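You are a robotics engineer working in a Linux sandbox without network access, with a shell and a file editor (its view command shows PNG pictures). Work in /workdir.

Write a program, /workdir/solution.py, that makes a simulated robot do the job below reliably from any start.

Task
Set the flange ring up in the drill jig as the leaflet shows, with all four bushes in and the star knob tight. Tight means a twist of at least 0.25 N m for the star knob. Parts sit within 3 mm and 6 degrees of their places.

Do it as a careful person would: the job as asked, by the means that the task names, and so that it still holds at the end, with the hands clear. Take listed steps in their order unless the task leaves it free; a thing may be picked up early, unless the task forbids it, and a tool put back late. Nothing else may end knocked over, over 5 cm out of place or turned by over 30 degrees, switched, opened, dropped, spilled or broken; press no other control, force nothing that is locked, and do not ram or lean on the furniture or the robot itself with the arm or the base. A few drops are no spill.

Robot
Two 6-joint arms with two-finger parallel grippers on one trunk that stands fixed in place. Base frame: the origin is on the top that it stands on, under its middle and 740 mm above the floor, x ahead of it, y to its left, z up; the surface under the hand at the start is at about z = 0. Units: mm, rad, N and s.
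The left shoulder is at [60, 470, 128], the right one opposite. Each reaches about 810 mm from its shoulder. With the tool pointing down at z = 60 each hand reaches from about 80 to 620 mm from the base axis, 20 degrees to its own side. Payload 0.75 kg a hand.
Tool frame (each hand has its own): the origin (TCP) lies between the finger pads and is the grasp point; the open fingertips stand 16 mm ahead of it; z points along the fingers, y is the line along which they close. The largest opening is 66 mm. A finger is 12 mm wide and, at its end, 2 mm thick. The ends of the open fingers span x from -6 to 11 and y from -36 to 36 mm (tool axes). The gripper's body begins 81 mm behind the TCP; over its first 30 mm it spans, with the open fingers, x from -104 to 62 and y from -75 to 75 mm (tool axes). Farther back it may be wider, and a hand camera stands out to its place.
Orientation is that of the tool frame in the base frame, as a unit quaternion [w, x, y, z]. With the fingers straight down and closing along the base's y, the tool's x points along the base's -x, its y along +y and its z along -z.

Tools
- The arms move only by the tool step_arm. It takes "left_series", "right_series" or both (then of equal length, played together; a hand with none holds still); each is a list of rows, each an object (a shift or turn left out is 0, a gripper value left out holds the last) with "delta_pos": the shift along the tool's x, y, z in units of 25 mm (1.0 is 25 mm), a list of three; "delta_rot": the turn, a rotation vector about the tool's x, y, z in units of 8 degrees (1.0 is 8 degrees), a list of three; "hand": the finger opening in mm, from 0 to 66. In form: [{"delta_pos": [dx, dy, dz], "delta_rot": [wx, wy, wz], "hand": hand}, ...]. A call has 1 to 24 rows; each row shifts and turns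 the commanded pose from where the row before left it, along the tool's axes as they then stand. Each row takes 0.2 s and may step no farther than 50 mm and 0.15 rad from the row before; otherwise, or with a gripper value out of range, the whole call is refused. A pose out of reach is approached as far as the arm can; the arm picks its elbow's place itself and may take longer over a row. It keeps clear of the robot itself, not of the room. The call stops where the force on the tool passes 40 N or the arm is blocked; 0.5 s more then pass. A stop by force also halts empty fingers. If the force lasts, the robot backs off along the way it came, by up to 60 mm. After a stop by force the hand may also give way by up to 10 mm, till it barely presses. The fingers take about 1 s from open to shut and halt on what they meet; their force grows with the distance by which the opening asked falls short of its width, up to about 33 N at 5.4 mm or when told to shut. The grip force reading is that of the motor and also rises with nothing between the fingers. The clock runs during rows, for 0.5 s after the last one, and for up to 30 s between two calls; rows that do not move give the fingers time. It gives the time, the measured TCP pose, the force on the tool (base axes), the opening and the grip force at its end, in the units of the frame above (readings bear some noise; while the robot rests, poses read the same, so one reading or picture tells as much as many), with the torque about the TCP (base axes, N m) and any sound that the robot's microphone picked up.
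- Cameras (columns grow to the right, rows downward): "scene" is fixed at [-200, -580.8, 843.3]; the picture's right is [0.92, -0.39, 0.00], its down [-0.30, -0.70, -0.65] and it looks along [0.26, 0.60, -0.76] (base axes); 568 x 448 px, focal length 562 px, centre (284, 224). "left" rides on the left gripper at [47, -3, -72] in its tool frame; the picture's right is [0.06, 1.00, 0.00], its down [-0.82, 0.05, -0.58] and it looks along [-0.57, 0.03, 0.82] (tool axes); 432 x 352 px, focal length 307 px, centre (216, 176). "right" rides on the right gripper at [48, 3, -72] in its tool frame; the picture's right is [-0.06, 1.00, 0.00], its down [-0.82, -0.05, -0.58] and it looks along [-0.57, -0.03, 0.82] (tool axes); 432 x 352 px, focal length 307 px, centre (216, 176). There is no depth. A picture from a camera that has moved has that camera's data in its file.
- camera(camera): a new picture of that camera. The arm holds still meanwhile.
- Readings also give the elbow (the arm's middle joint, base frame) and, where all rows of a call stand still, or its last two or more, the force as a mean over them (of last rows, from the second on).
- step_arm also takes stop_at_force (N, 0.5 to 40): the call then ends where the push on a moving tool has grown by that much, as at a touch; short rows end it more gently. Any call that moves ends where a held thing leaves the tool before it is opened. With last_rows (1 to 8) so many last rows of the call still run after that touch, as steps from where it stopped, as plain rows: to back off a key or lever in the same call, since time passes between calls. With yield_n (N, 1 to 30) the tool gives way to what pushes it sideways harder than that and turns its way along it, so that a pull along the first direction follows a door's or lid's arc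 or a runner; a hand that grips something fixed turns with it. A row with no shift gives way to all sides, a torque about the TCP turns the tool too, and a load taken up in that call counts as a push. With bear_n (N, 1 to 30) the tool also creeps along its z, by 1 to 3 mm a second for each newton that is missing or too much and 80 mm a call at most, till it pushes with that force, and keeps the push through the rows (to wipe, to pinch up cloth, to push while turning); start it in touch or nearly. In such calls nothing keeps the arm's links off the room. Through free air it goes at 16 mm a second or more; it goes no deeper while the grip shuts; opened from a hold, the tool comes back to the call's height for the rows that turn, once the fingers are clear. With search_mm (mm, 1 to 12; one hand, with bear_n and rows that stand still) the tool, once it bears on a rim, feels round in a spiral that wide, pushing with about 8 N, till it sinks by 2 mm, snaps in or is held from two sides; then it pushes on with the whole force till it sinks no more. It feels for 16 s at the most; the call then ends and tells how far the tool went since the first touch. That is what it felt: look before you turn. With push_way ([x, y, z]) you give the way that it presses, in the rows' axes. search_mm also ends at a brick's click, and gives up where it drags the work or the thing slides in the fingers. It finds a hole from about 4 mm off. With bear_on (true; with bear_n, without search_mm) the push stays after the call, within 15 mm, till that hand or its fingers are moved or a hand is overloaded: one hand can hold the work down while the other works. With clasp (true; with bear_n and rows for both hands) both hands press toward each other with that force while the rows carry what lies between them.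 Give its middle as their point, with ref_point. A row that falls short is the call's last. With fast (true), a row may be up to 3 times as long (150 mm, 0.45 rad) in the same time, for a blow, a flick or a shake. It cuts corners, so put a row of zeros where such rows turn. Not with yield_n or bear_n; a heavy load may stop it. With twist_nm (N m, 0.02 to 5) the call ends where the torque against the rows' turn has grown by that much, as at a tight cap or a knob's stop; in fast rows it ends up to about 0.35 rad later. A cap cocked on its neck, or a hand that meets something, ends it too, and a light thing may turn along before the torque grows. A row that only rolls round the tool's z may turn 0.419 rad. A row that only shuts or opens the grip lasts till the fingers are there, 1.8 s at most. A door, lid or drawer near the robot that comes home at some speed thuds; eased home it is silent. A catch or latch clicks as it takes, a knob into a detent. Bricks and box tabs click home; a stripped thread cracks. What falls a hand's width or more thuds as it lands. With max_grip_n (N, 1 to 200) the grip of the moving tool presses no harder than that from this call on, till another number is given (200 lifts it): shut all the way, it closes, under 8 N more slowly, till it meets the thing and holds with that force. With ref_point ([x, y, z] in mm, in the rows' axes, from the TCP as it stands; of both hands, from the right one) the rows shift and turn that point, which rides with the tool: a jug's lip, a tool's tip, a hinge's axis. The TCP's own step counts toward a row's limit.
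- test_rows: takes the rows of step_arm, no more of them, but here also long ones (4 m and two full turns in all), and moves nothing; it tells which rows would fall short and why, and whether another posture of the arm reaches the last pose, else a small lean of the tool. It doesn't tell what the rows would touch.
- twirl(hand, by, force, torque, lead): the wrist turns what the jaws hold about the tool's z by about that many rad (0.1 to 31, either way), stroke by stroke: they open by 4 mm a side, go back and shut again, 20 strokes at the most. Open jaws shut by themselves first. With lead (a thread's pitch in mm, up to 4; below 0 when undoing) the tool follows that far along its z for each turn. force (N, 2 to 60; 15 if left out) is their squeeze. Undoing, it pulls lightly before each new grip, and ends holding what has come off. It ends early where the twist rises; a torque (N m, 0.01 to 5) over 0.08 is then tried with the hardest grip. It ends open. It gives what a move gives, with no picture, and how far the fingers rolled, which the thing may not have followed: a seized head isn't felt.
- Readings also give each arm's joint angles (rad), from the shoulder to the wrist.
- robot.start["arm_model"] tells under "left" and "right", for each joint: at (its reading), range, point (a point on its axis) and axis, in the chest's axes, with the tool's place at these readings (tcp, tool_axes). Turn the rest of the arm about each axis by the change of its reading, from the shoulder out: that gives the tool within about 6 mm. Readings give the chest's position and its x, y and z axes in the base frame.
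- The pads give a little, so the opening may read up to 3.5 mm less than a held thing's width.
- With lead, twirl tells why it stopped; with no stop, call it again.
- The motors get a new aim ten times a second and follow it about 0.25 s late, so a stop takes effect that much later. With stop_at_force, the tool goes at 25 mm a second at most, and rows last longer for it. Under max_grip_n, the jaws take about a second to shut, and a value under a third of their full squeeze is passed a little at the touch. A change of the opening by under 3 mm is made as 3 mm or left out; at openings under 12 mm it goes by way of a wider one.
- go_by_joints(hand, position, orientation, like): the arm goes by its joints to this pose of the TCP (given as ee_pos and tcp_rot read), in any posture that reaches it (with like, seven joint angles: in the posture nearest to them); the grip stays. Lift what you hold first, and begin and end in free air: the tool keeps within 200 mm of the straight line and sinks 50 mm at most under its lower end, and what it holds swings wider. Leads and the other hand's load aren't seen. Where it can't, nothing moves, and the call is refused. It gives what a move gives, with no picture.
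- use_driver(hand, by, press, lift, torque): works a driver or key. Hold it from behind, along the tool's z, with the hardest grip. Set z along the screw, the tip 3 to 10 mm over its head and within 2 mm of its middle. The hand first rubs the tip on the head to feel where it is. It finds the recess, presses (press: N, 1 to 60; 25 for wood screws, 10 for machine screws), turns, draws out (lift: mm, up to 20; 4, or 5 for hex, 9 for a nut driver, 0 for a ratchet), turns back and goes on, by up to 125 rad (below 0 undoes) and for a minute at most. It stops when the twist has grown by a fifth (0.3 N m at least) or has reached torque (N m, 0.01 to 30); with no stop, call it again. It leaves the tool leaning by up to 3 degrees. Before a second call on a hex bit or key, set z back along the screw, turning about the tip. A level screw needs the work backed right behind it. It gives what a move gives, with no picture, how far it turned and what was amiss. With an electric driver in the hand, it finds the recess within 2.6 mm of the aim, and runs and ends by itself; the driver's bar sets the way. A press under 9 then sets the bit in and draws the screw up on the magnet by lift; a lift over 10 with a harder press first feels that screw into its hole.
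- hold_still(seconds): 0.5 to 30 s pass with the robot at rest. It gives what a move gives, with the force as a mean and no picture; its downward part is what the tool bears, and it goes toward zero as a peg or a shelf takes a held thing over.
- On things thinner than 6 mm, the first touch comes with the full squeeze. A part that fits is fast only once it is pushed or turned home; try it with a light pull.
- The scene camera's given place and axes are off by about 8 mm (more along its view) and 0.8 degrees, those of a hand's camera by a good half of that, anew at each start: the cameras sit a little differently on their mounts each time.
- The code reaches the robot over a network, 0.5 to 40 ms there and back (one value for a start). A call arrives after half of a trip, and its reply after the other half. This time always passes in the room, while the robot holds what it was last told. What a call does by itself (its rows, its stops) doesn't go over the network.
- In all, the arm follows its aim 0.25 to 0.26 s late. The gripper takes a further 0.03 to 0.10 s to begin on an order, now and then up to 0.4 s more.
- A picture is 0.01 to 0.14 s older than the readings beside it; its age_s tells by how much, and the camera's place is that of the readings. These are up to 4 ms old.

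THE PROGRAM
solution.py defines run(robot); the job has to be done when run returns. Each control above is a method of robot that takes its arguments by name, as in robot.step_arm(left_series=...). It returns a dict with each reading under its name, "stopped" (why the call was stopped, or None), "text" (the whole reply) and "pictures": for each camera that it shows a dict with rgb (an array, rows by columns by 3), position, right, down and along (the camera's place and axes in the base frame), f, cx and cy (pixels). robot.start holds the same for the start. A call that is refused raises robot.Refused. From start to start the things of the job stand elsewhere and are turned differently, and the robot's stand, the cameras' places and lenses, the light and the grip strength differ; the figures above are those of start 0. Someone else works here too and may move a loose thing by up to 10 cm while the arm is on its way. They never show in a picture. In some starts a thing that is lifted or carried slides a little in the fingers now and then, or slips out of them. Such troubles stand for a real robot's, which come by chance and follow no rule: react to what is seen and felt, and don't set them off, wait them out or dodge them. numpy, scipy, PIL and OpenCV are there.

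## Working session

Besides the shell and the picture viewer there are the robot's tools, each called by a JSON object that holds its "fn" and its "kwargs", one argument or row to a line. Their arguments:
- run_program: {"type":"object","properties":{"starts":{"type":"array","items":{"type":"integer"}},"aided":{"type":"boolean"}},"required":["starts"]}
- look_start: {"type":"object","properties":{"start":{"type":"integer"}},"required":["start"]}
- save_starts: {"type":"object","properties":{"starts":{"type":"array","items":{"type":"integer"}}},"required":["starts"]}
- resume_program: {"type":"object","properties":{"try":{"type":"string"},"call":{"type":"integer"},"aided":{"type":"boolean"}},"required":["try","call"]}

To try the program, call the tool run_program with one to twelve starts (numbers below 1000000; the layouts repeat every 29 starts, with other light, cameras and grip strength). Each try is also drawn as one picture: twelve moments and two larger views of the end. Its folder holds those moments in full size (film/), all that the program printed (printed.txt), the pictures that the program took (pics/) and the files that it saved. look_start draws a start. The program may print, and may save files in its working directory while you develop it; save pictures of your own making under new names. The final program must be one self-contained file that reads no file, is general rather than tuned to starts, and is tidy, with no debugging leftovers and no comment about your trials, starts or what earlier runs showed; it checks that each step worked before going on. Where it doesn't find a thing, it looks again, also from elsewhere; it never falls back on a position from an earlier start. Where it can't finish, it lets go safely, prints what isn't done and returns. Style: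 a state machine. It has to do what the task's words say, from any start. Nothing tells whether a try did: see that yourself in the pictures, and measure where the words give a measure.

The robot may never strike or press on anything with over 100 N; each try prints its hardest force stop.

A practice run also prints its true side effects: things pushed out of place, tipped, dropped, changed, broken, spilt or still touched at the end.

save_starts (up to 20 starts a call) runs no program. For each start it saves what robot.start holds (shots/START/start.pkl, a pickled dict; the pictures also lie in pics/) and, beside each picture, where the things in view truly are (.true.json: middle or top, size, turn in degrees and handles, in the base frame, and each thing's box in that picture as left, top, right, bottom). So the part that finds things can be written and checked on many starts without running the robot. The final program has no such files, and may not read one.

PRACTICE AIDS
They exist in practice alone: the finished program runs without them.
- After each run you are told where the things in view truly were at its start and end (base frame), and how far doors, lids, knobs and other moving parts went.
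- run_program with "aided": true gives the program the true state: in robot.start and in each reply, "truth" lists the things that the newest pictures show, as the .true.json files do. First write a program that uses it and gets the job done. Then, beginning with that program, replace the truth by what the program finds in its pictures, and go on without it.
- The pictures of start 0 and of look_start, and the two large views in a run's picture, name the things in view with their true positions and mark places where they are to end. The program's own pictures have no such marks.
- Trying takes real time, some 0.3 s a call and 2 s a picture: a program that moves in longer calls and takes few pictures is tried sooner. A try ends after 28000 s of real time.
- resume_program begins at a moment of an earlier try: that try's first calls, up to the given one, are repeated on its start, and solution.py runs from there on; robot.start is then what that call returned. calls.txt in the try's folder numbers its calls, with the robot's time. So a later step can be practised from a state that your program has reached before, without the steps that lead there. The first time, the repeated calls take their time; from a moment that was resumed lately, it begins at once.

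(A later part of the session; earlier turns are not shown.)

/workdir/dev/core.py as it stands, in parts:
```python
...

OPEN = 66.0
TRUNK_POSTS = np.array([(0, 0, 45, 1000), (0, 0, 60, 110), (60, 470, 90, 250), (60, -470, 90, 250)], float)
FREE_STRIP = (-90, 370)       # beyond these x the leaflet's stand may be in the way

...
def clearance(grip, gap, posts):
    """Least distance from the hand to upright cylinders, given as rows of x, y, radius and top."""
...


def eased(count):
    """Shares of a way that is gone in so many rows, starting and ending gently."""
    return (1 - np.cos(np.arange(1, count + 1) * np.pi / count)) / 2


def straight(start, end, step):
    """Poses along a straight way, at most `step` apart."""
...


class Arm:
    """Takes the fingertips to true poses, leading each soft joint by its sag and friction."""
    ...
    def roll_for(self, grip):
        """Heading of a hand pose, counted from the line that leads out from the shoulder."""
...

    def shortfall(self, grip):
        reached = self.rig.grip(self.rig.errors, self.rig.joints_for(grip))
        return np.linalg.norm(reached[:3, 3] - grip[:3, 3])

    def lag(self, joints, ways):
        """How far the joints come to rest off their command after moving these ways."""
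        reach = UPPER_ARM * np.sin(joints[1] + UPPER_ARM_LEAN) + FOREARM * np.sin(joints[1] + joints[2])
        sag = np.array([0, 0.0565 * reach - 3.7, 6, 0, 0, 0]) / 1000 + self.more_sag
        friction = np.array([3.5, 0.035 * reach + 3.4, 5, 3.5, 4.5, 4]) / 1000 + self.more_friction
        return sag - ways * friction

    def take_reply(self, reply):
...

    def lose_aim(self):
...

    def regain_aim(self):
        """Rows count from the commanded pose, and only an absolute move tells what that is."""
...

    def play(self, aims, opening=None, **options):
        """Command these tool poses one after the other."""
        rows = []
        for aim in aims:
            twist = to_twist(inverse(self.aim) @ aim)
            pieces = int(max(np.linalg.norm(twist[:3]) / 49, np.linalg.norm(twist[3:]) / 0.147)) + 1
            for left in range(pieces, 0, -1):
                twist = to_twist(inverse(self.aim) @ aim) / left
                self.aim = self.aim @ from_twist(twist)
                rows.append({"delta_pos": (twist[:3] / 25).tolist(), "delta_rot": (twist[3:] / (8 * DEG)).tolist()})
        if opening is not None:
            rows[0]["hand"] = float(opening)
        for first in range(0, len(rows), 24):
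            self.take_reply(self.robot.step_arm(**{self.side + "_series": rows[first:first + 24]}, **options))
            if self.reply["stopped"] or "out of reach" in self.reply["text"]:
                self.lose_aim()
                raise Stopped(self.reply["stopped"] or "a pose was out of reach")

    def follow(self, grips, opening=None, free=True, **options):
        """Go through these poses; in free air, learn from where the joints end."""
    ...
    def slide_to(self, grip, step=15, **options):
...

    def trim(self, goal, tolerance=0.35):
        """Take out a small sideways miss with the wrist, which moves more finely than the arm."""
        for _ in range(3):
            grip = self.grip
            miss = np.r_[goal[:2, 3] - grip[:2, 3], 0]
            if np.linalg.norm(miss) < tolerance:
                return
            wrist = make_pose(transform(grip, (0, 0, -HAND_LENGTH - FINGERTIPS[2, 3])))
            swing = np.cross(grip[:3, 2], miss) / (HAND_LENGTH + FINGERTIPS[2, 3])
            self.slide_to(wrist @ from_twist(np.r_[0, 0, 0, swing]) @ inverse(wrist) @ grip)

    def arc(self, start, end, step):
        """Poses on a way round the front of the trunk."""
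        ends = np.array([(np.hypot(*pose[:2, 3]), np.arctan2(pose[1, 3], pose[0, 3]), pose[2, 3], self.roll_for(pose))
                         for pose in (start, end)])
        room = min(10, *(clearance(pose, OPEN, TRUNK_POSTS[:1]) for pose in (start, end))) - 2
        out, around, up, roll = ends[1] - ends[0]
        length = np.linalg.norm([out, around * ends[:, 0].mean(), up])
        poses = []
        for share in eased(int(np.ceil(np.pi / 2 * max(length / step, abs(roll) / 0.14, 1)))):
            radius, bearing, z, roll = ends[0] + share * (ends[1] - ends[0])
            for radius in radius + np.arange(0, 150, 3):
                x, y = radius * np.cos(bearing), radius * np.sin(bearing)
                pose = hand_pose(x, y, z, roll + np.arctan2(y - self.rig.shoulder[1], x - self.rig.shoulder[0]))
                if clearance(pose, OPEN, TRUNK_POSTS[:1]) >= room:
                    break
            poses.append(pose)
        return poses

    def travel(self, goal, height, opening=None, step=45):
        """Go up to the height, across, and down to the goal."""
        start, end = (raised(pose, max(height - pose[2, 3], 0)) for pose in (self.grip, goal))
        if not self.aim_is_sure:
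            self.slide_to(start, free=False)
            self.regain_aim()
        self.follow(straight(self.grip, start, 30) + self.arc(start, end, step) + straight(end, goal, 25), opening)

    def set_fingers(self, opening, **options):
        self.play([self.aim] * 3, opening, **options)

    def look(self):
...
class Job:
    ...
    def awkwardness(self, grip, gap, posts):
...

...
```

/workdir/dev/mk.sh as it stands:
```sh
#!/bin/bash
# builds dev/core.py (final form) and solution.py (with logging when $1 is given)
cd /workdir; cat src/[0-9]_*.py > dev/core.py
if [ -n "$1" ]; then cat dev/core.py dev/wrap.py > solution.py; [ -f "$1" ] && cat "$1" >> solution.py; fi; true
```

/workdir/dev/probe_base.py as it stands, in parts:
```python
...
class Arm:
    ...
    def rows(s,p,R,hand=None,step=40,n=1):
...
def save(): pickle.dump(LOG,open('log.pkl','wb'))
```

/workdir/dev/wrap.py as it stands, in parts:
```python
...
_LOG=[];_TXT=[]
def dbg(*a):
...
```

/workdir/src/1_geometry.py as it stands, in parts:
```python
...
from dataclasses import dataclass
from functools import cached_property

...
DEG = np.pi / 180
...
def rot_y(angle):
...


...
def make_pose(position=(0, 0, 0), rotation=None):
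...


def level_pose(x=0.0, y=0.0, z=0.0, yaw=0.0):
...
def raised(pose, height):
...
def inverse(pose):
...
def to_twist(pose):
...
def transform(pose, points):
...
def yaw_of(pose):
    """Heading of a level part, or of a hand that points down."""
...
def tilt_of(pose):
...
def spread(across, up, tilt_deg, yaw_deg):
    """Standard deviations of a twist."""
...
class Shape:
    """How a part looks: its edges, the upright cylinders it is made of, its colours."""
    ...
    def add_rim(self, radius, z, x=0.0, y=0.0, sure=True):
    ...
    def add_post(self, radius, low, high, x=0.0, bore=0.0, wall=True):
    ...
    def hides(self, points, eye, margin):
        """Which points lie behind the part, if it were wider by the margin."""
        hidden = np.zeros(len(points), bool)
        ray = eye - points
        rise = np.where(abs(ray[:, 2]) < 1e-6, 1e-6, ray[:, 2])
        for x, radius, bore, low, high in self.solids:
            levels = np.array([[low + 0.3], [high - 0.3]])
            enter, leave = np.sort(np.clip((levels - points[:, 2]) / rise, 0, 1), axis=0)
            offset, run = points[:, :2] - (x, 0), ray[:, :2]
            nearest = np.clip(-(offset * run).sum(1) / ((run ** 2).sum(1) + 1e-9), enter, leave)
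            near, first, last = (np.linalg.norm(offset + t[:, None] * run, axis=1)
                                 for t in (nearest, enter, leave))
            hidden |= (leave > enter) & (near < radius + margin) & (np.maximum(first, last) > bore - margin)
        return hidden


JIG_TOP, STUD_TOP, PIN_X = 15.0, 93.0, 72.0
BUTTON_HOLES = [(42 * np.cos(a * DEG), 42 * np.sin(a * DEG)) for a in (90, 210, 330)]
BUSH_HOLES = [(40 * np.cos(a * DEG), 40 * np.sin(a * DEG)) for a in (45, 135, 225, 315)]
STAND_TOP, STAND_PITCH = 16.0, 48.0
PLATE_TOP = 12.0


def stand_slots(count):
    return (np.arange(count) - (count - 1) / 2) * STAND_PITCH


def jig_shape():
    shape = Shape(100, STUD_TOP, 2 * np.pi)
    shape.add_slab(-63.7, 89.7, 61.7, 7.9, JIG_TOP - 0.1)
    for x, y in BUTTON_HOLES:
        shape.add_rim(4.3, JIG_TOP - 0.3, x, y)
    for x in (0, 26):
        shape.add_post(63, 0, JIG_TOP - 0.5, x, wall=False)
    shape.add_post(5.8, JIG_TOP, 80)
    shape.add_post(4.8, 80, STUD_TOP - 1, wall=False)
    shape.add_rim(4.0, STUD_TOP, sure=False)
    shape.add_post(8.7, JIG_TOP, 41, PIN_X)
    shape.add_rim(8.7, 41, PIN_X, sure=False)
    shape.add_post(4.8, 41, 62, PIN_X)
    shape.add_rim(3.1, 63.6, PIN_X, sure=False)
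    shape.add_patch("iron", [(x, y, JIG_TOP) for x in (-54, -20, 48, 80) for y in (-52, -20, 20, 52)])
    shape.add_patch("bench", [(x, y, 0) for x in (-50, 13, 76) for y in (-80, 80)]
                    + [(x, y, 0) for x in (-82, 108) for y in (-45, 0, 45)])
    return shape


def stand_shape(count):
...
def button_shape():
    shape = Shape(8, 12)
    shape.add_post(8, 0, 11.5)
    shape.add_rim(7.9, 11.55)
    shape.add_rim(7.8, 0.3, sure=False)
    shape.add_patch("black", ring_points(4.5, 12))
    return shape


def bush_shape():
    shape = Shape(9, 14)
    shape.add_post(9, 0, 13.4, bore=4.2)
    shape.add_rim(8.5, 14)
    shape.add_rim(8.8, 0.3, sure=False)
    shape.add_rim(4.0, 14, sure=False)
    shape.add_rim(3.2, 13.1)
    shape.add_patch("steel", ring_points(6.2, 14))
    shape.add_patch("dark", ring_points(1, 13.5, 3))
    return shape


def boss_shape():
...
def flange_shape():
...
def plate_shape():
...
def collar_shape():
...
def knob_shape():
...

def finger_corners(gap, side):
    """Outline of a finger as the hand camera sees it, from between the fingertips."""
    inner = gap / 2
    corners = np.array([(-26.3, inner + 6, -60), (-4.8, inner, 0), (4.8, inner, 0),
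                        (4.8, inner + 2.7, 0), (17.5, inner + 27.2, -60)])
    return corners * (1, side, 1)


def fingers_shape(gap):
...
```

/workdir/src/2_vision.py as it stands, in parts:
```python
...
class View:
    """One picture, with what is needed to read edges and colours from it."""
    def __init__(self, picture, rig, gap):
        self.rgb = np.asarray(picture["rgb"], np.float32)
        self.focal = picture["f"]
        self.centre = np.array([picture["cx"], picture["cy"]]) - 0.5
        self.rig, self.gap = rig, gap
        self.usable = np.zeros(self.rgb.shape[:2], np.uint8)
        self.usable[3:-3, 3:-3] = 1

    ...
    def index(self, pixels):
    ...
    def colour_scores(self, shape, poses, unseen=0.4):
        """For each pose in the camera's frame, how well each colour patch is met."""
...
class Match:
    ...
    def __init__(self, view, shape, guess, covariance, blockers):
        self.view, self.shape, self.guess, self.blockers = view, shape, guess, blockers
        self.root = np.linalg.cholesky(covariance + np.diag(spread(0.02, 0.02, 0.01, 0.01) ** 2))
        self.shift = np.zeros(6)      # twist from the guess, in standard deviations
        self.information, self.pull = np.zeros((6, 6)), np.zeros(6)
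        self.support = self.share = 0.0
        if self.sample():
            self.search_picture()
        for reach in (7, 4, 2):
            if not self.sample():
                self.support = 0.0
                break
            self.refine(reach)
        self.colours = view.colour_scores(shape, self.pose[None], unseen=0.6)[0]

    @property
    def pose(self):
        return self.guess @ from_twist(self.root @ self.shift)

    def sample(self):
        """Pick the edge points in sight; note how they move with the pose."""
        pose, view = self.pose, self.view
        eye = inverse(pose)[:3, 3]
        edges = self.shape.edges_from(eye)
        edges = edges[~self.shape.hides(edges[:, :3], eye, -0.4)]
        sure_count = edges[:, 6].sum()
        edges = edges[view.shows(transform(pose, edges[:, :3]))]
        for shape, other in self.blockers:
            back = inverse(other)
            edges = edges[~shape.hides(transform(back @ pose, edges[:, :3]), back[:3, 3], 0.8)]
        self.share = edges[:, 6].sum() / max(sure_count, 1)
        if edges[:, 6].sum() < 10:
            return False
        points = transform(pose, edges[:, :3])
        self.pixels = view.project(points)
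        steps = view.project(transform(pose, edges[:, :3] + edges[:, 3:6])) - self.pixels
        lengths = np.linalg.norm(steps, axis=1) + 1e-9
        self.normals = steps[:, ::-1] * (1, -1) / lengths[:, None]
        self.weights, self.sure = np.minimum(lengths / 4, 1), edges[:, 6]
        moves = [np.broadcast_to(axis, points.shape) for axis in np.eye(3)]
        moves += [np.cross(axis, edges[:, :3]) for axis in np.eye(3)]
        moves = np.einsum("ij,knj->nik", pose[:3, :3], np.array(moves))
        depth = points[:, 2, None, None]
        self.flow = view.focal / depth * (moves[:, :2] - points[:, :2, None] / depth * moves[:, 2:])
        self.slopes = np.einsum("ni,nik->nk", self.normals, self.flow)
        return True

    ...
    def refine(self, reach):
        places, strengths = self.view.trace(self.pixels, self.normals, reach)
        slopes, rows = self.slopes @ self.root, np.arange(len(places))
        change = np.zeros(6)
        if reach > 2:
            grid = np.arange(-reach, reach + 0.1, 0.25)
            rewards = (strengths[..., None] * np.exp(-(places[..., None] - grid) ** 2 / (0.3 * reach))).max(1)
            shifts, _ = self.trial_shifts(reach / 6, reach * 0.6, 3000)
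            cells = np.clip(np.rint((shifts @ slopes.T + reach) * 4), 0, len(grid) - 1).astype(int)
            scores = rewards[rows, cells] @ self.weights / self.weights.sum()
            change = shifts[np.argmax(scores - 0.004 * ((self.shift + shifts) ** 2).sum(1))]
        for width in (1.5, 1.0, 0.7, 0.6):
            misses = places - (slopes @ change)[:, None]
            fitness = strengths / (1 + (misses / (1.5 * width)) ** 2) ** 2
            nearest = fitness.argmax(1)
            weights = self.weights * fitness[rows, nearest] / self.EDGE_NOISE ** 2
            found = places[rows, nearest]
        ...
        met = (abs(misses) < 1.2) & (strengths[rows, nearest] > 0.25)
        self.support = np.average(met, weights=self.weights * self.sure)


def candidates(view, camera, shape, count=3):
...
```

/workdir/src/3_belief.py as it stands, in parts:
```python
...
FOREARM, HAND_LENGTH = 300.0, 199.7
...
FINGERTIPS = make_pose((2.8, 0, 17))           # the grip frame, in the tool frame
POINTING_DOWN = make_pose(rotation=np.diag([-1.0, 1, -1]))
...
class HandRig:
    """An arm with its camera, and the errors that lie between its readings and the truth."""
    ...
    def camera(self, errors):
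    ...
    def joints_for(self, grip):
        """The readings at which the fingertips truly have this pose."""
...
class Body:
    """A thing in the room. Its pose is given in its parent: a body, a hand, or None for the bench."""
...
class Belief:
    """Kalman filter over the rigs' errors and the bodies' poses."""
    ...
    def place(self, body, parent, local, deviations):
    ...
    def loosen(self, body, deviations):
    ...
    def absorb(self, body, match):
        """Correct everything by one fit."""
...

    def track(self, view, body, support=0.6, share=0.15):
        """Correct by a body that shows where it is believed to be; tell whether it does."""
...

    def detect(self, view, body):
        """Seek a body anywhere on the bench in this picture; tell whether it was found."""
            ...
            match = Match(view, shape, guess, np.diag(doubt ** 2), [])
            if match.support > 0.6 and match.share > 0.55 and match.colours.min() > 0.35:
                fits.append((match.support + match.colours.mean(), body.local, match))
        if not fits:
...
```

View /workdir/tmp/a.png

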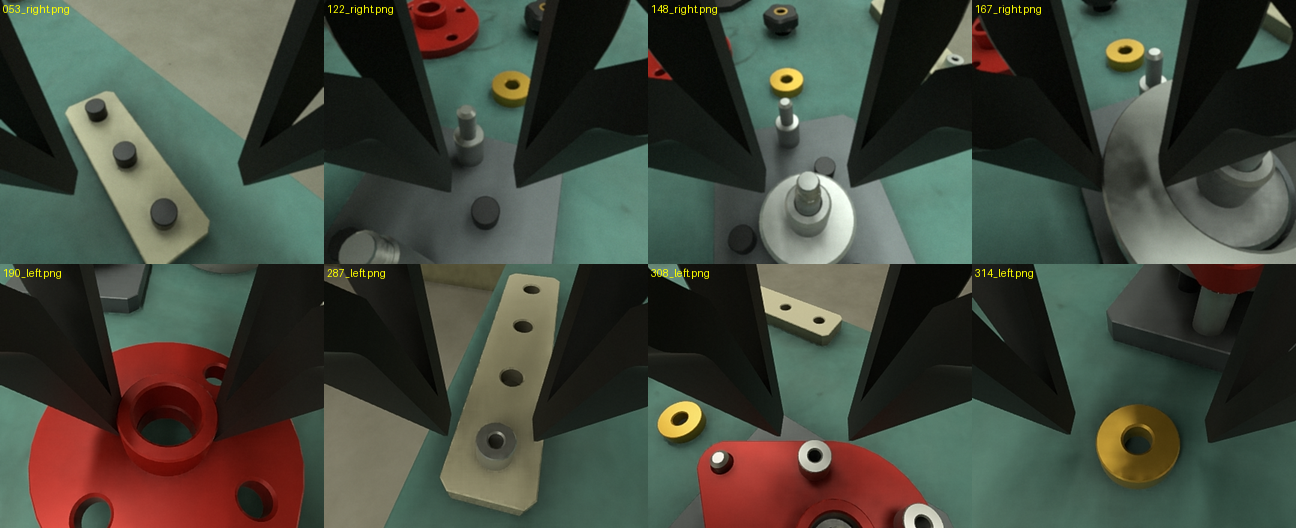

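```bash
cd /workdir && python3 - <<'E'
p='src/1_geometry.py';s=open(p).read()
s=s.replace("JIG_TOP, STUD_TOP, PIN_X = 15.0, 93.0, 72.0","JIG_TOP, STUD_TOP, PIN_X = 16.0, 94.0, 72.0")
s=s.replace("JIG_TOP, 80)","JIG_TOP, 81)").replace("(4.8, 80, STUD","(4.8, 81, STUD").replace("JIG_TOP, 41, PIN_X","JIG_TOP, 42, PIN_X").replace("(8.7, 41, PIN_X","(8.7, 42, PIN_X").replace("(4.8, 41, 62, PIN_X","(4.8, 42, 63, PIN_X").replace("63.6","64.6")
s=s.replace('''        return hidden

''','''        return hidden

    def distance(self, points):
        """Rough distance of points from the part; below zero inside it."""
        x, radius, bore, low, high = np.array(self.solids).T[..., None]
        out, z = np.hypot(points[:, 0] - x, points[:, 1]), points[:, 2]
        return np.max([out - radius, np.where(bore > 0, bore - out, -radius), z - high, low - z], axis=0).min(0)

    def depth(self, tilt):
        """How far the part reaches below its origin when it is tilted."""
        return max(radius * np.sin(tilt) - z * np.cos(tilt) for _, radius, _, *ends in self.solids for z in ends)

''',1)
s=s.replace('''    shape.add_rim(7.8, 0.3, sure=False)
''','''    shape.add_rim(7.8, 0.3, sure=False)
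    shape.add_post(4, -10, 0)
    shape.add_rim(3.5, -9.7, sure=False)
''')
s=s.replace('''    shape.add_rim(3.2, 13.1)
''','''    shape.add_rim(3.2, 13.1)
    shape.add_post(6, -11, 0, bore=3.2)
    shape.add_rim(5.5, -10.7, sure=False)
    shape.add_rim(3.2, -11)
''')
s=s.replace('''def finger_corners(''','''def surroundings_shape():
    """The bench, the trunk with its foot, and the arms' pedestals."""
    shape = Shape(0, 0)
    shape.add_post(2000, -100, 0)
    shape.add_post(40, 0, 1000)
    shape.add_post(55, 0, 110)
    for side in (-1, 1):
        shape.add_post(80, 0, 220, 470 * side)
    return shape


def finger_corners(''') if False else s
open(p,'w').write(s)

p='src/2_vision.py';s=open(p).read()
s=s.replace("        self.support = self.share = 0.0\n","        self.support = self.share = self.quality = 0.0\n").replace("                self.support = 0.0\n","                self.support = self.quality = 0.0\n")
s=s.replace('''weights=self.weights * self.sure)
''','''weights=self.weights * self.sure)
        self.quality = np.average(fitness[rows, nearest], weights=self.weights * (0.5 + self.sure))
''')
s=s.replace('''    def sample(self):''','''    @property
    def convincing(self):
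        return self.support > 0.55 and self.share > 0.15 and self.colours[0] > 1.1 - self.support

    def sample(self):''')
s=s.replace("        self.rig, self.gap = rig, gap\n","        self.rig, self.gap = rig, gap\n        self.camera = rig.camera(rig.errors)\n")
open(p,'w').write(s)

p='src/3_belief.py';s=open(p).read()
a=s.index("    def track(self");b=s.index("    def detect(")
s=s[:a]+'''    def track(self, view, body, slack=None):
        """Correct by a body that shows where it is believed to be, or has shifted within the slack."""
        match = self.match(view, body)
        shifted = match if slack is None else self.match(view, body, slack)
        if shifted.convincing and shifted.quality > match.quality * match.convincing + 0.04:
            self.loosen(body, slack)
            match = shifted
        if match.convincing:
            self.absorb(body, match)
        return match.convincing

    def is_taken(self, point, body):
        """Whether a point lies in another body."""
        return any(other.shape.distance(transform(inverse(other.pose), [point]))[0] < 0
                   for other in self.bodies if other.known and other is not body and other.parent is not body)

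'''+s[b:]
s=s.replace('''            if match.support > 0.6 and match.share > 0.55 and match.colours.min() > 0.35:
''','''            colours = view.colour_scores(shape, match.pose[None], unseen=0.3)
            if match.support > 0.7 and match.share > 0.55 and colours.min() > 0.35:
''')
open(p,'w').write(s)

p='src/4_arm.py';s=open(p).read()
a=s.index("TRUNK_POSTS");b=s.index("def eased")
s=s[:a]+'''FREE_STRIP = (-90, 350)       # beyond these x the leaflet's stand may rise from the bench
PEDESTALS = [(0, 0, 38, 1000), (0, 0, 52, 105), (60, 470, 75, 220), (60, -470, 75, 220)]     # x, y, radius, top


class Stopped(Exception):
    """A move ended before its last row."""


def hand_pose(x, y, z, yaw):
    return level_pose(x, y, z, yaw) @ POINTING_DOWN


@cache
def hand_points(gap):
    """Points on the hand's outside, in the grip frame."""
    def sheet(x_range, y_range, height, spacing):
        xs, ys = (np.linspace(low, high, int((high - low) / spacing) + 2) for low, high in (x_range, y_range))
        return [(x, side * y, -height) for x in xs for y in ys for side in (-1, 1)]

    points = sheet((-30, 30), (45, 75), 98, 15) + sheet((-75, 60), (7, 35), 98, 15)
    points += sheet((-110, -85), (8, 25), 104, 15) + sheet((-130, -110), (8, 25), 135, 25)
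    for height in (0, 5, 11, 18, 26, 36, 48, 62, 80):
        points += sheet((-4.8 - 0.36 * height, 4.8 + 0.21 * height),
                        (gap / 2 + 0.1 * height, gap / 2 + 2.7 + 0.41 * height), height, 10)
    for height in (150, 185, 220, 250):
        points += sheet((-35, 35), (12, 35), height, 40)
    return np.array(points)


def room_clearance(points):
    """How far points stay from the robot's own trunk and pedestals."""
    return min(np.maximum(np.hypot(points[:, 0] - x, points[:, 1] - y) - radius, points[:, 2] - top).min()
               for x, y, radius, top in PEDESTALS)


'''+s[b:]
a=s.index("    def shortfall");b=s.index("    def lag(")
s=s[:a]+'''    def awkwardness(self, grip, gap, obstacles):
        """A cost for putting the hand there among shapes with their poses; infinite if it can't be done."""
        joints = self.rig.joints_for(grip)
        reached = self.rig.grip(self.rig.errors, joints)
        wrist = transform(grip, (0, 0, -WRIST_HEIGHT))
        if (np.linalg.norm((reached - grip)[:3, 3]) > 1 or joints[2] > 2.9 or abs(joints[3]) > 1.5
                or not 0.35 < joints[4] < 2.1 or abs(joints[5]) > 2.85 or abs(self.roll_for(grip)) > 2.75
                or np.hypot(*np.linspace(self.rig.shoulder, wrist, 20)[:, :2].T).min() < 70):
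            return np.inf
        points = transform(grip, hand_points(gap))
        doubt = -0.05 * hand_points(gap)[:, 2]
        sight = transform(grip, np.linspace((15, 0, -30), (50, 0, -95), 8))
        beyond = abs(points[:, 0] - np.clip(points[:, 0], *FREE_STRIP))
        gaps, blind = [room_clearance(points), (points[:, 2] - doubt).min()], 0
        for shape, pose in obstacles:
            if np.linalg.norm((pose - grip)[:2, 3]) < shape.radius + 80 + 200 * abs(grip[:2, 2]).sum():
                gaps.append((shape.distance(transform(inverse(pose), points)) - doubt).min())
                blind += max(18 - shape.distance(transform(inverse(pose), sight)).min(), 0)
        if min(gaps) < 0:
            return np.inf
        return (12 * np.exp(-np.array(gaps) / 4).sum() + 0.4 * blind + abs(joints[5]) + abs(joints[3])
                + 0.3 * max((beyond - 0.4 * points[:, 2]).max(), 0) + 6 * tilt_of(grip @ POINTING_DOWN))

'''+s[b:]
s=s.replace("-HAND_LENGTH - FINGERTIPS[2, 3]","-WRIST_HEIGHT").replace("(HAND_LENGTH + FINGERTIPS[2, 3])","WRIST_HEIGHT")
s=s.replace("OPEN = 66.0\n","OPEN = 66.0\nWRIST_HEIGHT = HAND_LENGTH + FINGERTIPS[2, 3]\n")
s=s.replace("room = min(10, *(clearance(pose, OPEN, TRUNK_POSTS[:1]) for pose in (start, end))) - 2","room = min(15, *(room_clearance(transform(pose, hand_points(OPEN))) for pose in (start, end))) - 2")
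s=s.replace("if clearance(pose, OPEN, TRUNK_POSTS[:1]) >= room","if room_clearance(transform(pose, hand_points(OPEN))) >= room")
a=s.index("    def travel(");b=s.index("    def set_fingers")
s=s[:a]+'''    def travel(self, goal, height, opening=None, step=45):
        """Go up to the height, across with the hand pointing down, and down to the goal."""
        start, end = (raised(pose, max(height - pose[2, 3], 0)) for pose in (self.grip, goal))
        if not self.aim_is_sure:
            self.slide_to(start, free=False)
            self.regain_aim()
        first, last = (hand_pose(*pose[:3, 3], yaw_of(pose)) for pose in (start, end))
        self.follow(straight(self.grip, start, 30) + straight(start, first, 30) + self.arc(first, last, step)
                    + straight(last, end, 30) + straight(end, goal, 25), opening)

'''+s[b:]
s=s.replace('''            rows[0]["hand"] = float(opening)''','''            rows[max(len(rows) - 6, 0)]["hand"] = float(opening)''')
open(p,'w').write(s)
p='src/1_geometry.py';s=open(p).read()
s=s.replace("import cached_property","import cache, cached_property")
open(p,'w').write(s)
E
cat > src/5_job.py <<'E'
# ---------------------------------------------------------------- the job

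@dataclass
class Grasp:
    """How a part is held."""
    width: float              # between the shut fingers
    pinch: float              # height in the part at which the fingers press
    depth: float              # how far the fingertips go past that
    offset: float = 0.0       # of the fingertips from the part's axis
    let_go: float = 0.0       # height over the seat at which the fingers run out of room

    @property
    def opening(self):
        return self.width + 17

    def pose(self, turn, lean, side):
        """The grip frame in the part's frame."""
        return (level_pose(z=self.pinch, yaw=turn) @ make_pose((0, side * self.offset, 0), rot_y(lean))
                @ POINTING_DOWN @ level_pose(z=self.depth))


@dataclass
class Step:
    """One part of the leaflet and where it goes."""
    part: Body
    grasp: Grasp
    carrier: Body
    seat: np.ndarray          # in the carrier's frame
    entry: float              # height over the seat at which the part meets its guide
    done: bool = False
    tries: int = 0

    @property
    def goal(self):
        return self.carrier.pose @ self.seat

    @property
    def keyed(self):
        return self.part.shape.period > np.pi


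TRAVEL_HEIGHT = STUD_TOP + 30
LOOKOUTS = [(170, 170, 200, -95), (330, 250, 220, -175), (-30, 250, 220, 0), (250, 330, 230, -120),
            (60, 120, 220, 40), (300, 150, 220, 160), (170, 60, 220, -90)]
JIG_VIEWS = [(40, 70, 150, -125), (-30, 80, 140, -50)]
PARKING = (270, 400, 200, -20)
TURNS = np.arange(0, 360, 10) * DEG
THREAD_PITCH, KNOB_TORQUE = 1.5, 0.5
MOST_TRIES = 10


class Job:
    """The state machine: each state is a method that returns the next one."""

    def __init__(self, robot):
        self.robot = robot
        self.jig, plate = Body("jig base", jig_shape()), Body("bush plate", plate_shape())
        boss, ring = Body("centring boss", boss_shape()), Body("flange ring", flange_shape())
        collar, self.knob = Body("thrust collar", collar_shape()), Body("star knob", knob_shape())
        buttons = [Body(f"rest button {number}", button_shape()) for number in (1, 2, 3)]
        bushes = [Body(f"drill bush {number}", bush_shape()) for number in (1, 2, 3, 4)]
        self.stands = {Body("bush stand", stand_shape(4)): bushes, Body("button stand", stand_shape(3)): buttons}
        self.loose = [self.jig, plate, ring, self.knob, collar, *self.stands, boss]
        self.steps = [
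            *(Step(button, Grasp(16, 6, 3.5), self.jig, level_pose(x, y, JIG_TOP), 10)
              for button, (x, y) in zip(buttons, BUTTON_HOLES)),
            Step(boss, Grasp(24, 39, 8), self.jig, level_pose(z=JIG_TOP), 78),
            Step(ring, Grasp(22, 11, 4, offset=40, let_go=8), self.jig, level_pose(z=28), 14),
            Step(plate, Grasp(35, 20, 5), self.jig, level_pose(z=44), 22),
            *(Step(bush, Grasp(18, 7, 4), plate, level_pose(x, y, PLATE_TOP), 11)
              for bush, (x, y) in zip(bushes, BUSH_HOLES)),
            Step(collar, Grasp(36, 6.5, 3.5), self.jig, level_pose(z=72), 22),
            Step(self.knob, Grasp(47, 19, 6, let_go=7), self.jig, level_pose(z=84), 10),
        ]
        rigs = [HandRig(side, robot.start) for side in ("left", "right")]
        self.belief = Belief(rigs, [*self.loose, *buttons, *bushes])
        for stand, pegs in self.stands.items():
            for peg, x in zip(pegs, stand_slots(len(pegs))):
                self.belief.place(peg, stand, level_pose(x, 0, STAND_TOP), spread(0.6, 0.1, 0.3, 0))
        self.arms = [Arm(robot, rig, self.belief) for rig in rigs]
        self.arm = None
        self.step = self.steps[0]
        self.hold = None              # the planned grip frame, in the part's frame
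        self.turn = 0.0               # of the part about its axis, from the seat's own heading

    def run(self):
        state = self.survey
        while state:
            try:
                state = state()
            except (Stopped, self.robot.Refused):
                state = self.retry(self.recover) if state != self.give_up else None

    # ------------------------------------------------------------ helpers

    @property
    def part(self):
        return self.step.part

    @property
    def holding(self):
        return self.part.parent is self.arm.rig and abs(self.arm.gap - self.step.grasp.width + 1) < 4

    def retry(self, state):
        self.step.tries += 1
        return state if self.step.tries <= MOST_TRIES else self.give_up

    def mirrored(self, x, y, z, yaw_deg):
        """A pose given for the left hand, for the hand in use."""
        sign = np.sign(self.arm.rig.shoulder[1])
        return hand_pose(x, sign * y, z, sign * yaw_deg * DEG)

    def use(self, arm):
        if self.arm not in (None, arm):
            self.arm.travel(self.mirrored(*PARKING), TRAVEL_HEIGHT + 20)
        self.arm = arm

    def look(self):
        """Take a picture and correct the arm's errors by what it shows of the jig."""
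        view = self.arm.look()
        for body in [self.jig] + [step.part for step in self.steps if step.done]:
            if body.known:
                self.belief.track(view, body, spread(3, 0, 0, 2) if body is self.jig else None)
        view.camera = view.rig.camera(view.rig.errors)
        return view

    def look_at_held(self):
        slack = np.r_[2.5, 2.5, 2.5, np.array([6, 6, 5 * bool(self.part.shape.period)]) * DEG]
        self.belief.loosen(self.part, slack / 12)
        return self.belief.track(self.look(), self.part, slack)

    def obstacles(self, pose):
        """The shapes in the room with their poses, if the part had this pose."""
        return [(body.shape, pose if body is self.part else body.pose) for body in self.belief.bodies if body.known]

    def grip_for(self, height):
        """The hand's pose with the held part at this height over its seat."""
        return raised(self.step.goal, height) @ level_pose(yaw=self.turn) @ inverse(self.part.local)

    # ------------------------------------------------------------ states

    def survey(self):
        for arm in self.arms:
            fingers = Body("fingers", fingers_shape(arm.gap))
            fingers.parent, fingers.local = arm.rig, np.eye(4)
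            self.belief.track(View(self.robot.start["pictures"][arm.side], arm.rig, arm.gap), fingers)
        inner, outer = sorted(self.arms, key=lambda arm: abs(arm.grip[1, 3]))
        self.use(outer)
        for arm in (inner, outer):
            self.use(arm)
            calibrated = False
            for lookout in LOOKOUTS[:3]:
                arm.travel(self.mirrored(*lookout), TRAVEL_HEIGHT)
                view = self.look()
                for body in self.loose:
                    if not body.known:
                        self.belief.detect(view, body)
                if self.jig.known and not calibrated:
                    calibrated = True
                    for offset in JIG_VIEWS:
                        arm.travel(level_pose(*self.jig.pose[:2, 3]) @ self.mirrored(*offset), TRAVEL_HEIGHT)
                        self.look()
        return self.choose

    def choose(self):
        waiting = [step for step in self.steps if not step.done]
        if not waiting:
            return self.finish
        self.step = waiting[0]
        return self.approach if self.part.known else self.search

    def search(self):
        body = self.part.parent if self.part.parent in self.stands else self.part
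        body.parent = body.local = None
        for arm in sorted(self.arms, key=lambda arm: arm is not self.arm):
            self.use(arm)
            for lookout in LOOKOUTS:
                arm.travel(self.mirrored(*lookout), TRAVEL_HEIGHT, OPEN)
                if self.belief.detect(self.look(), body):
                    return self.approach
        return self.give_up

    def approach(self):
        step, part, grasp = self.step, self.part, self.step.grasp
        self.use(self.arms[int(part.pose[1, 3] < 0)])
        arm = self.arm

        def cost(hold):
            places = [(part.pose, grasp.opening)] + step.keyed * [(step.goal, grasp.width + 9)]
            return sum(arm.awkwardness(pose @ hold, gap, self.obstacles(pose)) for pose, gap in places)

        self.hold = min((grasp.pose(turn, 0, side) for turn in TURNS for side in ((1, -1) if grasp.offset else (0,))), key=cost)
        if part is self.knob:
            self.hold = self.hold @ level_pose(FINGERTIPS[0, 3])
        dbg('hold cost', cost(self.hold), 'yaw', yaw_of(part.pose @ self.hold) / DEG)
        base = part.parent or part
        slack = spread(12, 0, 0, 8 * bool(base.shape.period))
        arm.travel(raised(part.pose @ self.hold, part.shape.height + 45) @ level_pose(25), TRAVEL_HEIGHT, OPEN)
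        self.belief.loosen(base, slack / 5)
        for last in (False, True):
            view = self.look()
            if not self.belief.track(view, base, slack) or not (base is part or self.belief.track(view, part)):
                return self.retry(self.search)
            if not last:
                arm.slide_to(raised(part.pose @ self.hold, part.shape.height - self.hold[2, 3] + 8), opening=grasp.opening)
        return self.pick

    def pick(self):
        arm, part, grasp = self.arm, self.part, self.step.grasp
        grip = part.pose @ self.hold
        arm.slide_to(grip, 8)
        arm.trim(grip, 0.9)
        arm.set_fingers(0)
        if abs(arm.gap - grasp.width + 1) > 3:
            arm.set_fingers(grasp.opening)
            return self.retry(self.approach)
        self.belief.place(part, arm.rig, inverse(arm.grip) @ part.pose, spread(1, 0.7, 1.5, 2 * bool(part.shape.period)))
        arm.slide_to(raised(arm.grip, 40), 10)
        return self.carry

    def carry(self):
        arm, step = self.arm, self.step
        self.look_at_held()
        if not self.holding:
            return self.retry(self.recover)

        def cost(turn):
            pose = raised(step.goal, step.grasp.let_go) @ level_pose(yaw=turn)
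            return arm.awkwardness(pose @ self.hold, step.grasp.width + 9, self.obstacles(pose))

        self.turn = 0.0 if step.keyed else min(TURNS, key=cost)
        dbg('turn cost', cost(self.turn), 'yaw', yaw_of(self.grip_for(0)) / DEG)
        over_stud = STUD_TOP - step.goal[2, 3]
        height = step.entry + 20 if step.seat[:2, 3].any() else over_stud + 18
        arm.travel(self.grip_for(height), self.grip_for(over_stud + 25)[2, 3], step=30)
        return self.align

    def align(self):
        for above in (12, 4):
            self.look_at_held()
            self.arm.slide_to(self.grip_for(self.step.entry + above), 8)
        self.look_at_held()
        self.arm.trim(self.grip_for(self.step.entry + 4), 0.45)
        return self.insert if self.holding else self.retry(self.recover)

    def insert(self):
        arm, step = self.arm, self.step
        end = step.grasp.let_go - 1.5
        for height, pace in ((max(step.entry - 7, end), 3), (end, 8)):
            grip = self.grip_for(height)
            arm.slide_to(make_pose(grip[:3, 3], arm.grip[:3, :3]), pace, free=False)
            if arm.grip[2, 3] - grip[2, 3] > 4.5:
                arm.slide_to(self.grip_for(step.entry + 12), 8)
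                return self.retry(self.align)
            if height == end:
                break
        return self.tighten if self.part is self.knob else self.release

    def release(self):
        self.arm.set_fingers(self.step.grasp.width + 9)
        return self.verify

    def tighten(self):
        arm = self.arm
        for _ in range(4):
            arm.take_reply(self.robot.twirl(hand=arm.side, by=20, force=15, torque=KNOB_TORQUE, lead=THREAD_PITCH))
            arm.lose_aim()
            if "torque asked for" in (arm.reply["stopped"] or ""):
                break
        return self.verify

    def verify(self):
        arm, step = self.arm, self.step
        self.belief.place(self.part, step.carrier, step.seat, spread(0.4, 0.3, 0.3, 0.4 if step.keyed else 20 * bool(self.part.shape.period)))
        arm.slide_to(raised(arm.grip, 45), 12)
        seen = self.belief.track(self.look(), self.part, spread(2, 4, 4, 0))
        off = inverse(step.seat) @ self.part.local
        dbg('verify', seen, off[:3, 3], tilt_of(off) / DEG)
        step.done = True
        return self.choose

    def recover(self):
        if self.holding:
            return self.carry
        return self.seek_fallen if self.part.parent is self.arm.rig else self.choose

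    def seek_fallen(self):
        return self.give_up

    def finish(self):
        self.use(None)

    def give_up(self):
        print("Not done:", ", ".join(step.part.name for step in self.steps if not step.done))


def run(robot):
    Job(robot).run()
E
cat >> dev/wrap.py <<'E'
def _patch(cls,name,after=None,before=None):
    f=getattr(cls,name)
    def g(s,*a,**k):
        if before: before(s,*a,**k)
        r=f(s,*a,**k)
        if after: after(r,s,*a,**k)
        return r
    g.__name__=name;setattr(cls,name,g)
_STATES='survey search approach pick carry align insert release tighten verify recover seek_fallen finish give_up set_down inspect plan calibrate'.split()
for _n in _STATES:
    if hasattr(Job,_n): _patch(Job,_n,before=lambda s,*a,n=_n,**k:dbg('==',n,'|',s.part.name,s.arm and s.arm.side,'t',s.arm and s.arm.reply['time_s'],'tries',s.step.tries))
_patch(Job,'retry',before=lambda s,st:dbg('RETRY',s.part.name,st.__name__))
def _fl(r,s,grips,*a,**k):
    g=grips[-1];dbg('  mv',g[:3,3].round(0),'miss',(s.grip-g)[:3,3].round(1),(to_twist(s.grip@inverse(g))[3:]/DEG).round(1),'F',s.reply[s.side+'_wrist_force'],'gap',s.gap)
_patch(Arm,'follow',after=_fl)
_patch(Arm,'set_fingers',after=lambda r,s,o,**k:dbg('  fingers',o,s.gap,s.reply[s.side+'_gripper_force']))
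def _mt(m,s,view,body,slack=None):
    tw=to_twist(inverse(m.guess)@m.pose)
    if m.share>.1: dbg('    m' if slack is None else '    M',body.name,m.convincing,'s',m.support,'q',m.quality,'sh',m.share,'c',m.colours[0],tw[:3].round(1),(tw[3:]/DEG).round(1))
_patch(Belief,'match',after=_mt)
_patch(Belief,'detect',after=lambda r,s,v,b:r and dbg('found',b.name,b.pose[:2,3].round(0),round(yaw_of(b.pose)/DEG)))
E
cat > dev/p_stats.py <<'E'
def _truth(name):
    return [t for e in _LOG[::-1] if isinstance(e[2],dict) and e[2].get('truth') for t in e[2]['truth'] if name.startswith(t['name'])]
def _shots(job):
    arm=job.arm;x,y=arm.grip[:2,3];job.part.parent=job.part.local=None
    dbg('DROP',job.part.name,arm.grip[:3,3]);seen=[]
    yaw=np.arctan2(y-arm.rig.shoulder[1],x-60)
    arm.travel(hand_pose(max(x,100),y,150,yaw)@level_pose(90),130,OPEN);job.look();dbg('FALLVIEW',job.part.name)
    job.robot.camera(camera='scene')
    known=[b.pose[:2,3] for b in job.belief.bodies if b.known and b.name[:8]==job.part.name[:8]]
    T=[t for e in _LOG[-2:] for t in e[2]['truth'] if job.part.name.startswith(t['name']) and (t['tilt']>5 or all(np.linalg.norm(k-t['centre'][:2])>20 for k in known))]
    dbg('FALLEN',T[:1]);print('DROP',job.part.name,round(x),round(y),T and (T[0]['centre'],T[0]['tilt']))
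    if T:
        x,y,z=T[0]['centre'];yaw=np.arctan2(y-arm.rig.shoulder[1],x-60)
        for d in(-.7,.7):
            g=hand_pose(x,y,z+70,yaw+d)@level_pose(55)
            if np.hypot(*(g[:2,3]-job.jig.pose[:2,3]))<130: g[2,3]=max(g[2,3],108)
            if np.isfinite(arm.awkwardness(g,66,[])): arm.travel(g,120);job.look();dbg('FALLVIEW',job.part.name)
def _sf(s):
    _shots(s);s.step.done=True
    return s.choose if 'button' in s.part.name or 'drill' in s.part.name or 'collar' in s.part.name else s.finish
Job.seek_fallen=_sf
E
cat > dev/replay.py <<'E'
# replays a logged run offline: python3 replay.py runs/NNN_startS [solution file]
import sys,pickle,os
class End(BaseException): pass
class Fake:
    class Refused(Exception): pass
    def __init__(s,L): s.L=L;s.i=0;s.start=L[0][2]
    def __getattr__(s,n):
        def g(**k):
            s.i+=1
            if s.i>=len(s.L) or s.L[s.i][0]!=n: raise End(f'diverged at {s.i}')
            if isinstance(s.L[s.i][2],str): raise s.Refused(s.L[s.i][2])
            return s.L[s.i][2]
        return g
def load(run,file=None):
    G={'__name__':'sol'};import types;m=types.ModuleType('sol');sys.modules['sol']=m;exec(open(file or run+'/solution.py').read(),m.__dict__)
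    return m,Fake(pickle.load(open(run+'/log.pkl','rb')))
if __name__=='__main__':
    m,r=load(*sys.argv[1:]);os.chdir('/workdir/tmp');m.run(r)
E
dev/mk.sh dev/p_stats.py; OMP_NUM_THREADS=1 python3 dev/replay.py runs/009_start20 solution.py | tail -3; cd dev; OMP_NUM_THREADS=1 python3 - <<'E'
import core,pickle,json,time
from core import *
# offline check of the hold and turn choice on all layouts
class R: pass
for s in range(29):
    r=R();r.start=pickle.load(open(f'../shots/{s}/start.pkl','rb'));j=Job(r)
    T={t['name']:t for c in('left','right','scene') for t in json.load(open(f'../shots/{s}/pics/000_{c}.true.json'))['things']}
    for b in j.loose:
        if b.name in T: t=T[b.name];j.belief.place(b,None,level_pose(*t['centre'][:2],0,t['yaw']*DEG)@level_pose({'jig base':-13,'bush plate':-16}.get(b.name,0)),np.zeros(6))
    o=[];t0=time.time()
    for st in j.steps:
        j.step=st;p=st.part;g=st.grasp
        if p.known:
            a=j.arms[int(p.pose[1,3]<0)]
            c,h=min(((a.awkwardness(p.pose@h,g.opening,j.obstacles(p.pose))+(a.awkwardness(st.goal@h,g.width+9,j.obstacles(st.goal)) if st.keyed else 0),h) for h in[g.pose(t,0,sd) for t in TURNS for sd in((1,-1) if g.offset else(0,))]),key=lambda x:x[0])
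            c2=min(a.awkwardness(q@h,g.width+9,j.obstacles(q)) for q in[raised(st.goal,g.let_go)@level_pose(yaw=t) for t in TURNS])
            o.append(f'{c:.0f}/{c2:.0f}')
        else: o.append('-')
        j.belief.place(p,st.carrier,st.seat,np.zeros(6))
    print(s,' '.join(o),round(time.time()-t0,1))
E
```

```text
End: diverged at 7

calls 7 pics 0 real 0
0 13/11 7/10 7/11 6/10 4/inf 17/11 6/11 7/11 7/11 7/11 7/12 3/5 1.4
1 7/12 7/10 7/11 6/10 4/inf 17/11 7/11 7/13 7/11 6/11 7/12 3/5 1.4
2 - - - 6/10 4/inf 17/11 - - - - 7/12 3/5 0.8
3 - - - 6/10 4/inf 17/11 12/11 7/11 7/11 6/11 7/12 3/5 1.1
4 8/11 8/10 7/11 6/10 4/inf 17/11 7/11 7/11 7/11 6/11 7/12 3/5 1.4
5 7/11 7/10 7/11 6/10 4/inf 17/11 7/11 7/11 7/11 7/11 8/12 3/5 1.4
6 8/11 8/10 7/11 6/10 4/inf 17/11 7/11 7/11 7/11 6/11 7/12 3/5 1.4
7 7/11 7/10 7/11 16/10 4/inf 17/11 7/12 6/11 7/11 7/11 8/12 3/5 1.4
8 8/11 8/10 7/11 6/10 4/inf 17/11 7/11 7/11 7/11 7/11 7/12 3/5 1.4
9 7/11 7/10 7/11 6/10 4/inf 17/11 7/11 7/11 7/11 7/11 7/12 - 1.2
10 - - - 6/10 4/inf 17/11 - - - - 7/12 3/5 0.6
11 - - - 6/10 4/inf 17/11 10/11 7/11 6/11 6/11 7/12 3/5 1.1
12 7/11 7/10 7/11 6/10 4/inf 17/11 7/11 7/11 7/11 7/11 7/12 3/5 1.4
13 7/14 7/10 7/11 6/10 4/inf 17/11 7/11 7/13 7/11 6/11 7/12 inf/5 1.3
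14 9/11 9/10 9/11 6/10 4/inf 17/11 6/11 7/11 7/11 6/11 7/12 3/5 1.6
15 7/11 7/10 7/11 6/10 4/inf 17/11 inf/11 7/11 7/11 6/11 7/12 3/5 1.5
16 - - - 6/10 4/inf 17/11 - - - - 7/12 3/5 0.6
17 8/11 8/10 7/11 7/10 4/inf 18/11 6/11 6/11 6/11 7/11 7/12 3/5 1.4
18 - - - 6/10 4/inf 18/11 - - - - 7/12 3/5 0.7
19 9/11 10/10 9/11 6/10 4/inf 17/11 6/11 7/11 7/11 6/11 7/12 3/5 1.4
20 7/12 7/10 7/11 6/10 4/inf 17/11 10/11 10/13 9/11 8/11 7/12 3/5 1.3
21 7/11 7/10 7/11 6/10 4/inf 17/11 8/11 7/11 7/11 6/11 7/12 3/5 1.9
22 7/11 7/10 7/11 6/10 4/inf 17/11 7/11 7/11 7/11 6/11 7/12 3/5 1.5
23 8/12 8/10 7/11 6/10 4/inf 17/11 7/11 7/13 7/11 7/11 7/12 3/5 1.6
24 8/14 8/10 7/11 6/10 4/inf 17/11 - - - - 7/12 inf/5 1.2
25 - - - 6/10 4/inf 17/11 - - - - 7/12 3/5 0.6
26 - - - 6/10 4/inf 17/11 - - - - 7/12 3/5 0.7
27 7/11 7/10 7/11 6/10 4/inf 17/11 7/11 7/11 7/11 7/11 7/12 3/5 1.4
28 7/11 7/10 7/11 6/10 4/inf 17/11 7/11 7/11 7/11 7/11 7/12 3/5 1.4
```

```bash
cd /workdir && python3 - <<'E'
p='src/4_arm.py';s=open(p).read()
a=s.index('        """A cost for putting');b=s.index("        points = transform(grip, hand_points(gap))")
s=s[:a]+'''        """A cost for putting the hand there, among shapes with their poses."""
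        joints = self.rig.joints_for(grip)
        reached = self.rig.grip(self.rig.errors, joints)
        wrist = transform(grip, (0, 0, -WRIST_HEIGHT))
        if (joints[2] > 3 or abs(joints[3]) > 1.5 or not 0.35 < joints[4] < 2.1
                or abs(joints[5]) > 2.85 or abs(self.roll_for(grip)) > 2.75
                or np.hypot(*np.linspace(self.rig.shoulder, wrist, 20)[:, :2].T).min() < 70):
            return 10 * UNFIT
'''+s[b:]
s=s.replace('''        if min(gaps) < 0:
            return np.inf
''','''        lacking = max(-min(gaps), np.linalg.norm((reached - grip)[:3, 3]) - 1)
        if lacking > 0:
            return UNFIT + lacking
''')
s=s.replace("OPEN = 66.0\n","OPEN = 66.0\nUNFIT = 100.0                 # the awkwardness from which a hand pose won't do\n")
open(p,'w').write(s)
p='src/5_job.py';s=open(p).read()
s=s.replace('''    def pose(self, turn''','''    @property
    def loosened(self):
        return self.width + (6 if self.offset else 10)

    def pose(self, turn''').replace("grasp.width + 9","grasp.loosened")
open(p,'w').write(s)
E
dev/mk.sh dev/p_stats.py; cd dev;  OMP_NUM_THREADS=1 python3 - <<'E'
import pickle
from core import *
np.set_printoptions(precision=2,suppress=True,linewidth=200)
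class R: pass
r=R();r.start=pickle.load(open(f'../shots/24/start.pkl','rb'));j=Job(r)
for a,p in((j.arms[0],(69,338,13)),(j.arms[1],(-4,-94,19))):
  print(a.rig.joints_for(hand_pose(*p,0)))
  print([round(room_clearance(transform(hand_pose(*p,t),hand_points(64 if p[0]>0 else 35)))) for t in TURNS[::2]])
E
cd ..; python3 -c "
from PIL import Image
a=Image.open('shots/24/pics/000_scene.png');b=Image.open('shots/15/pics/000_scene.png');o=Image.new('RGB',(1136,448));o.paste(a,(0,0));o.paste(b,(568,0));o.save('tmp/a.png')"
```

```text
[-1.48 -0.54  2.78 -0.    0.9  -1.48]
[-18, -22, -17, -26, -68, -69, -41, -12, -23, -18, -22, -17, -12, -6, -3, -12, -10, -23]
[1.73 0.25 1.91 0.   0.98 1.73]
[-19, -25, -9, -26, -32, -31, -22, -11, -23, -19, -25, -6, -13, -4, -6, -13, -11, -23]
```

View /workdir/tmp/a.png

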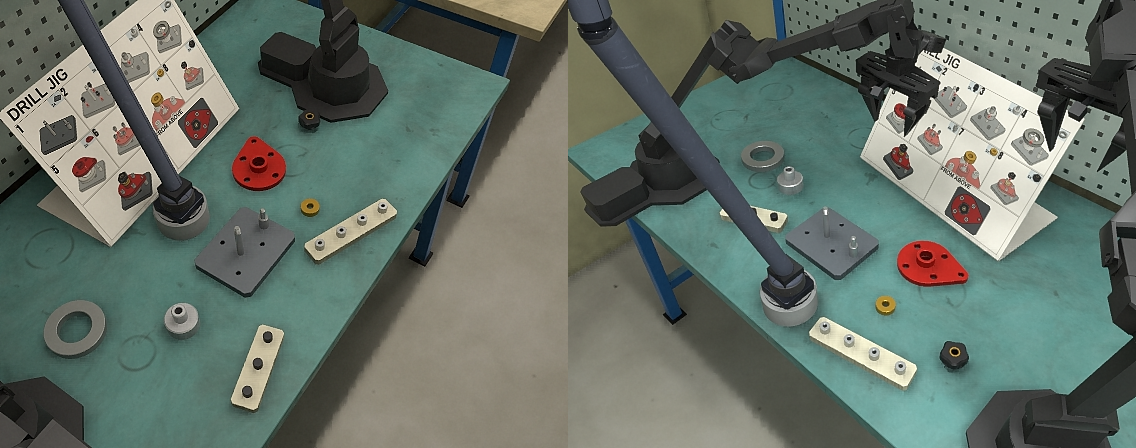

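```bash
cd /workdir && python3 - <<'E'
p='src/4_arm.py';s=open(p).read()
a=s.index("PEDESTALS = ");b=s.index("\n",a)
s=s[:a]+'''PEDESTALS = [(0, 0, 30, 1000), (0, 0, 45, 90), (60, 470, 62, 170), (60, -470, 62, 170),
             (60, 470, 102, 12), (60, -470, 102, 12)]      # x, y, radius, top'''+s[b:]
open(p,'w').write(s)
E
sed -i 's/np.isfinite(arm.awkwardness(g,66,\[\]))/arm.awkwardness(g,66,[])<UNFIT/' dev/p_stats.py; dev/mk.sh dev/p_stats.py
```

```text
(no output)
```

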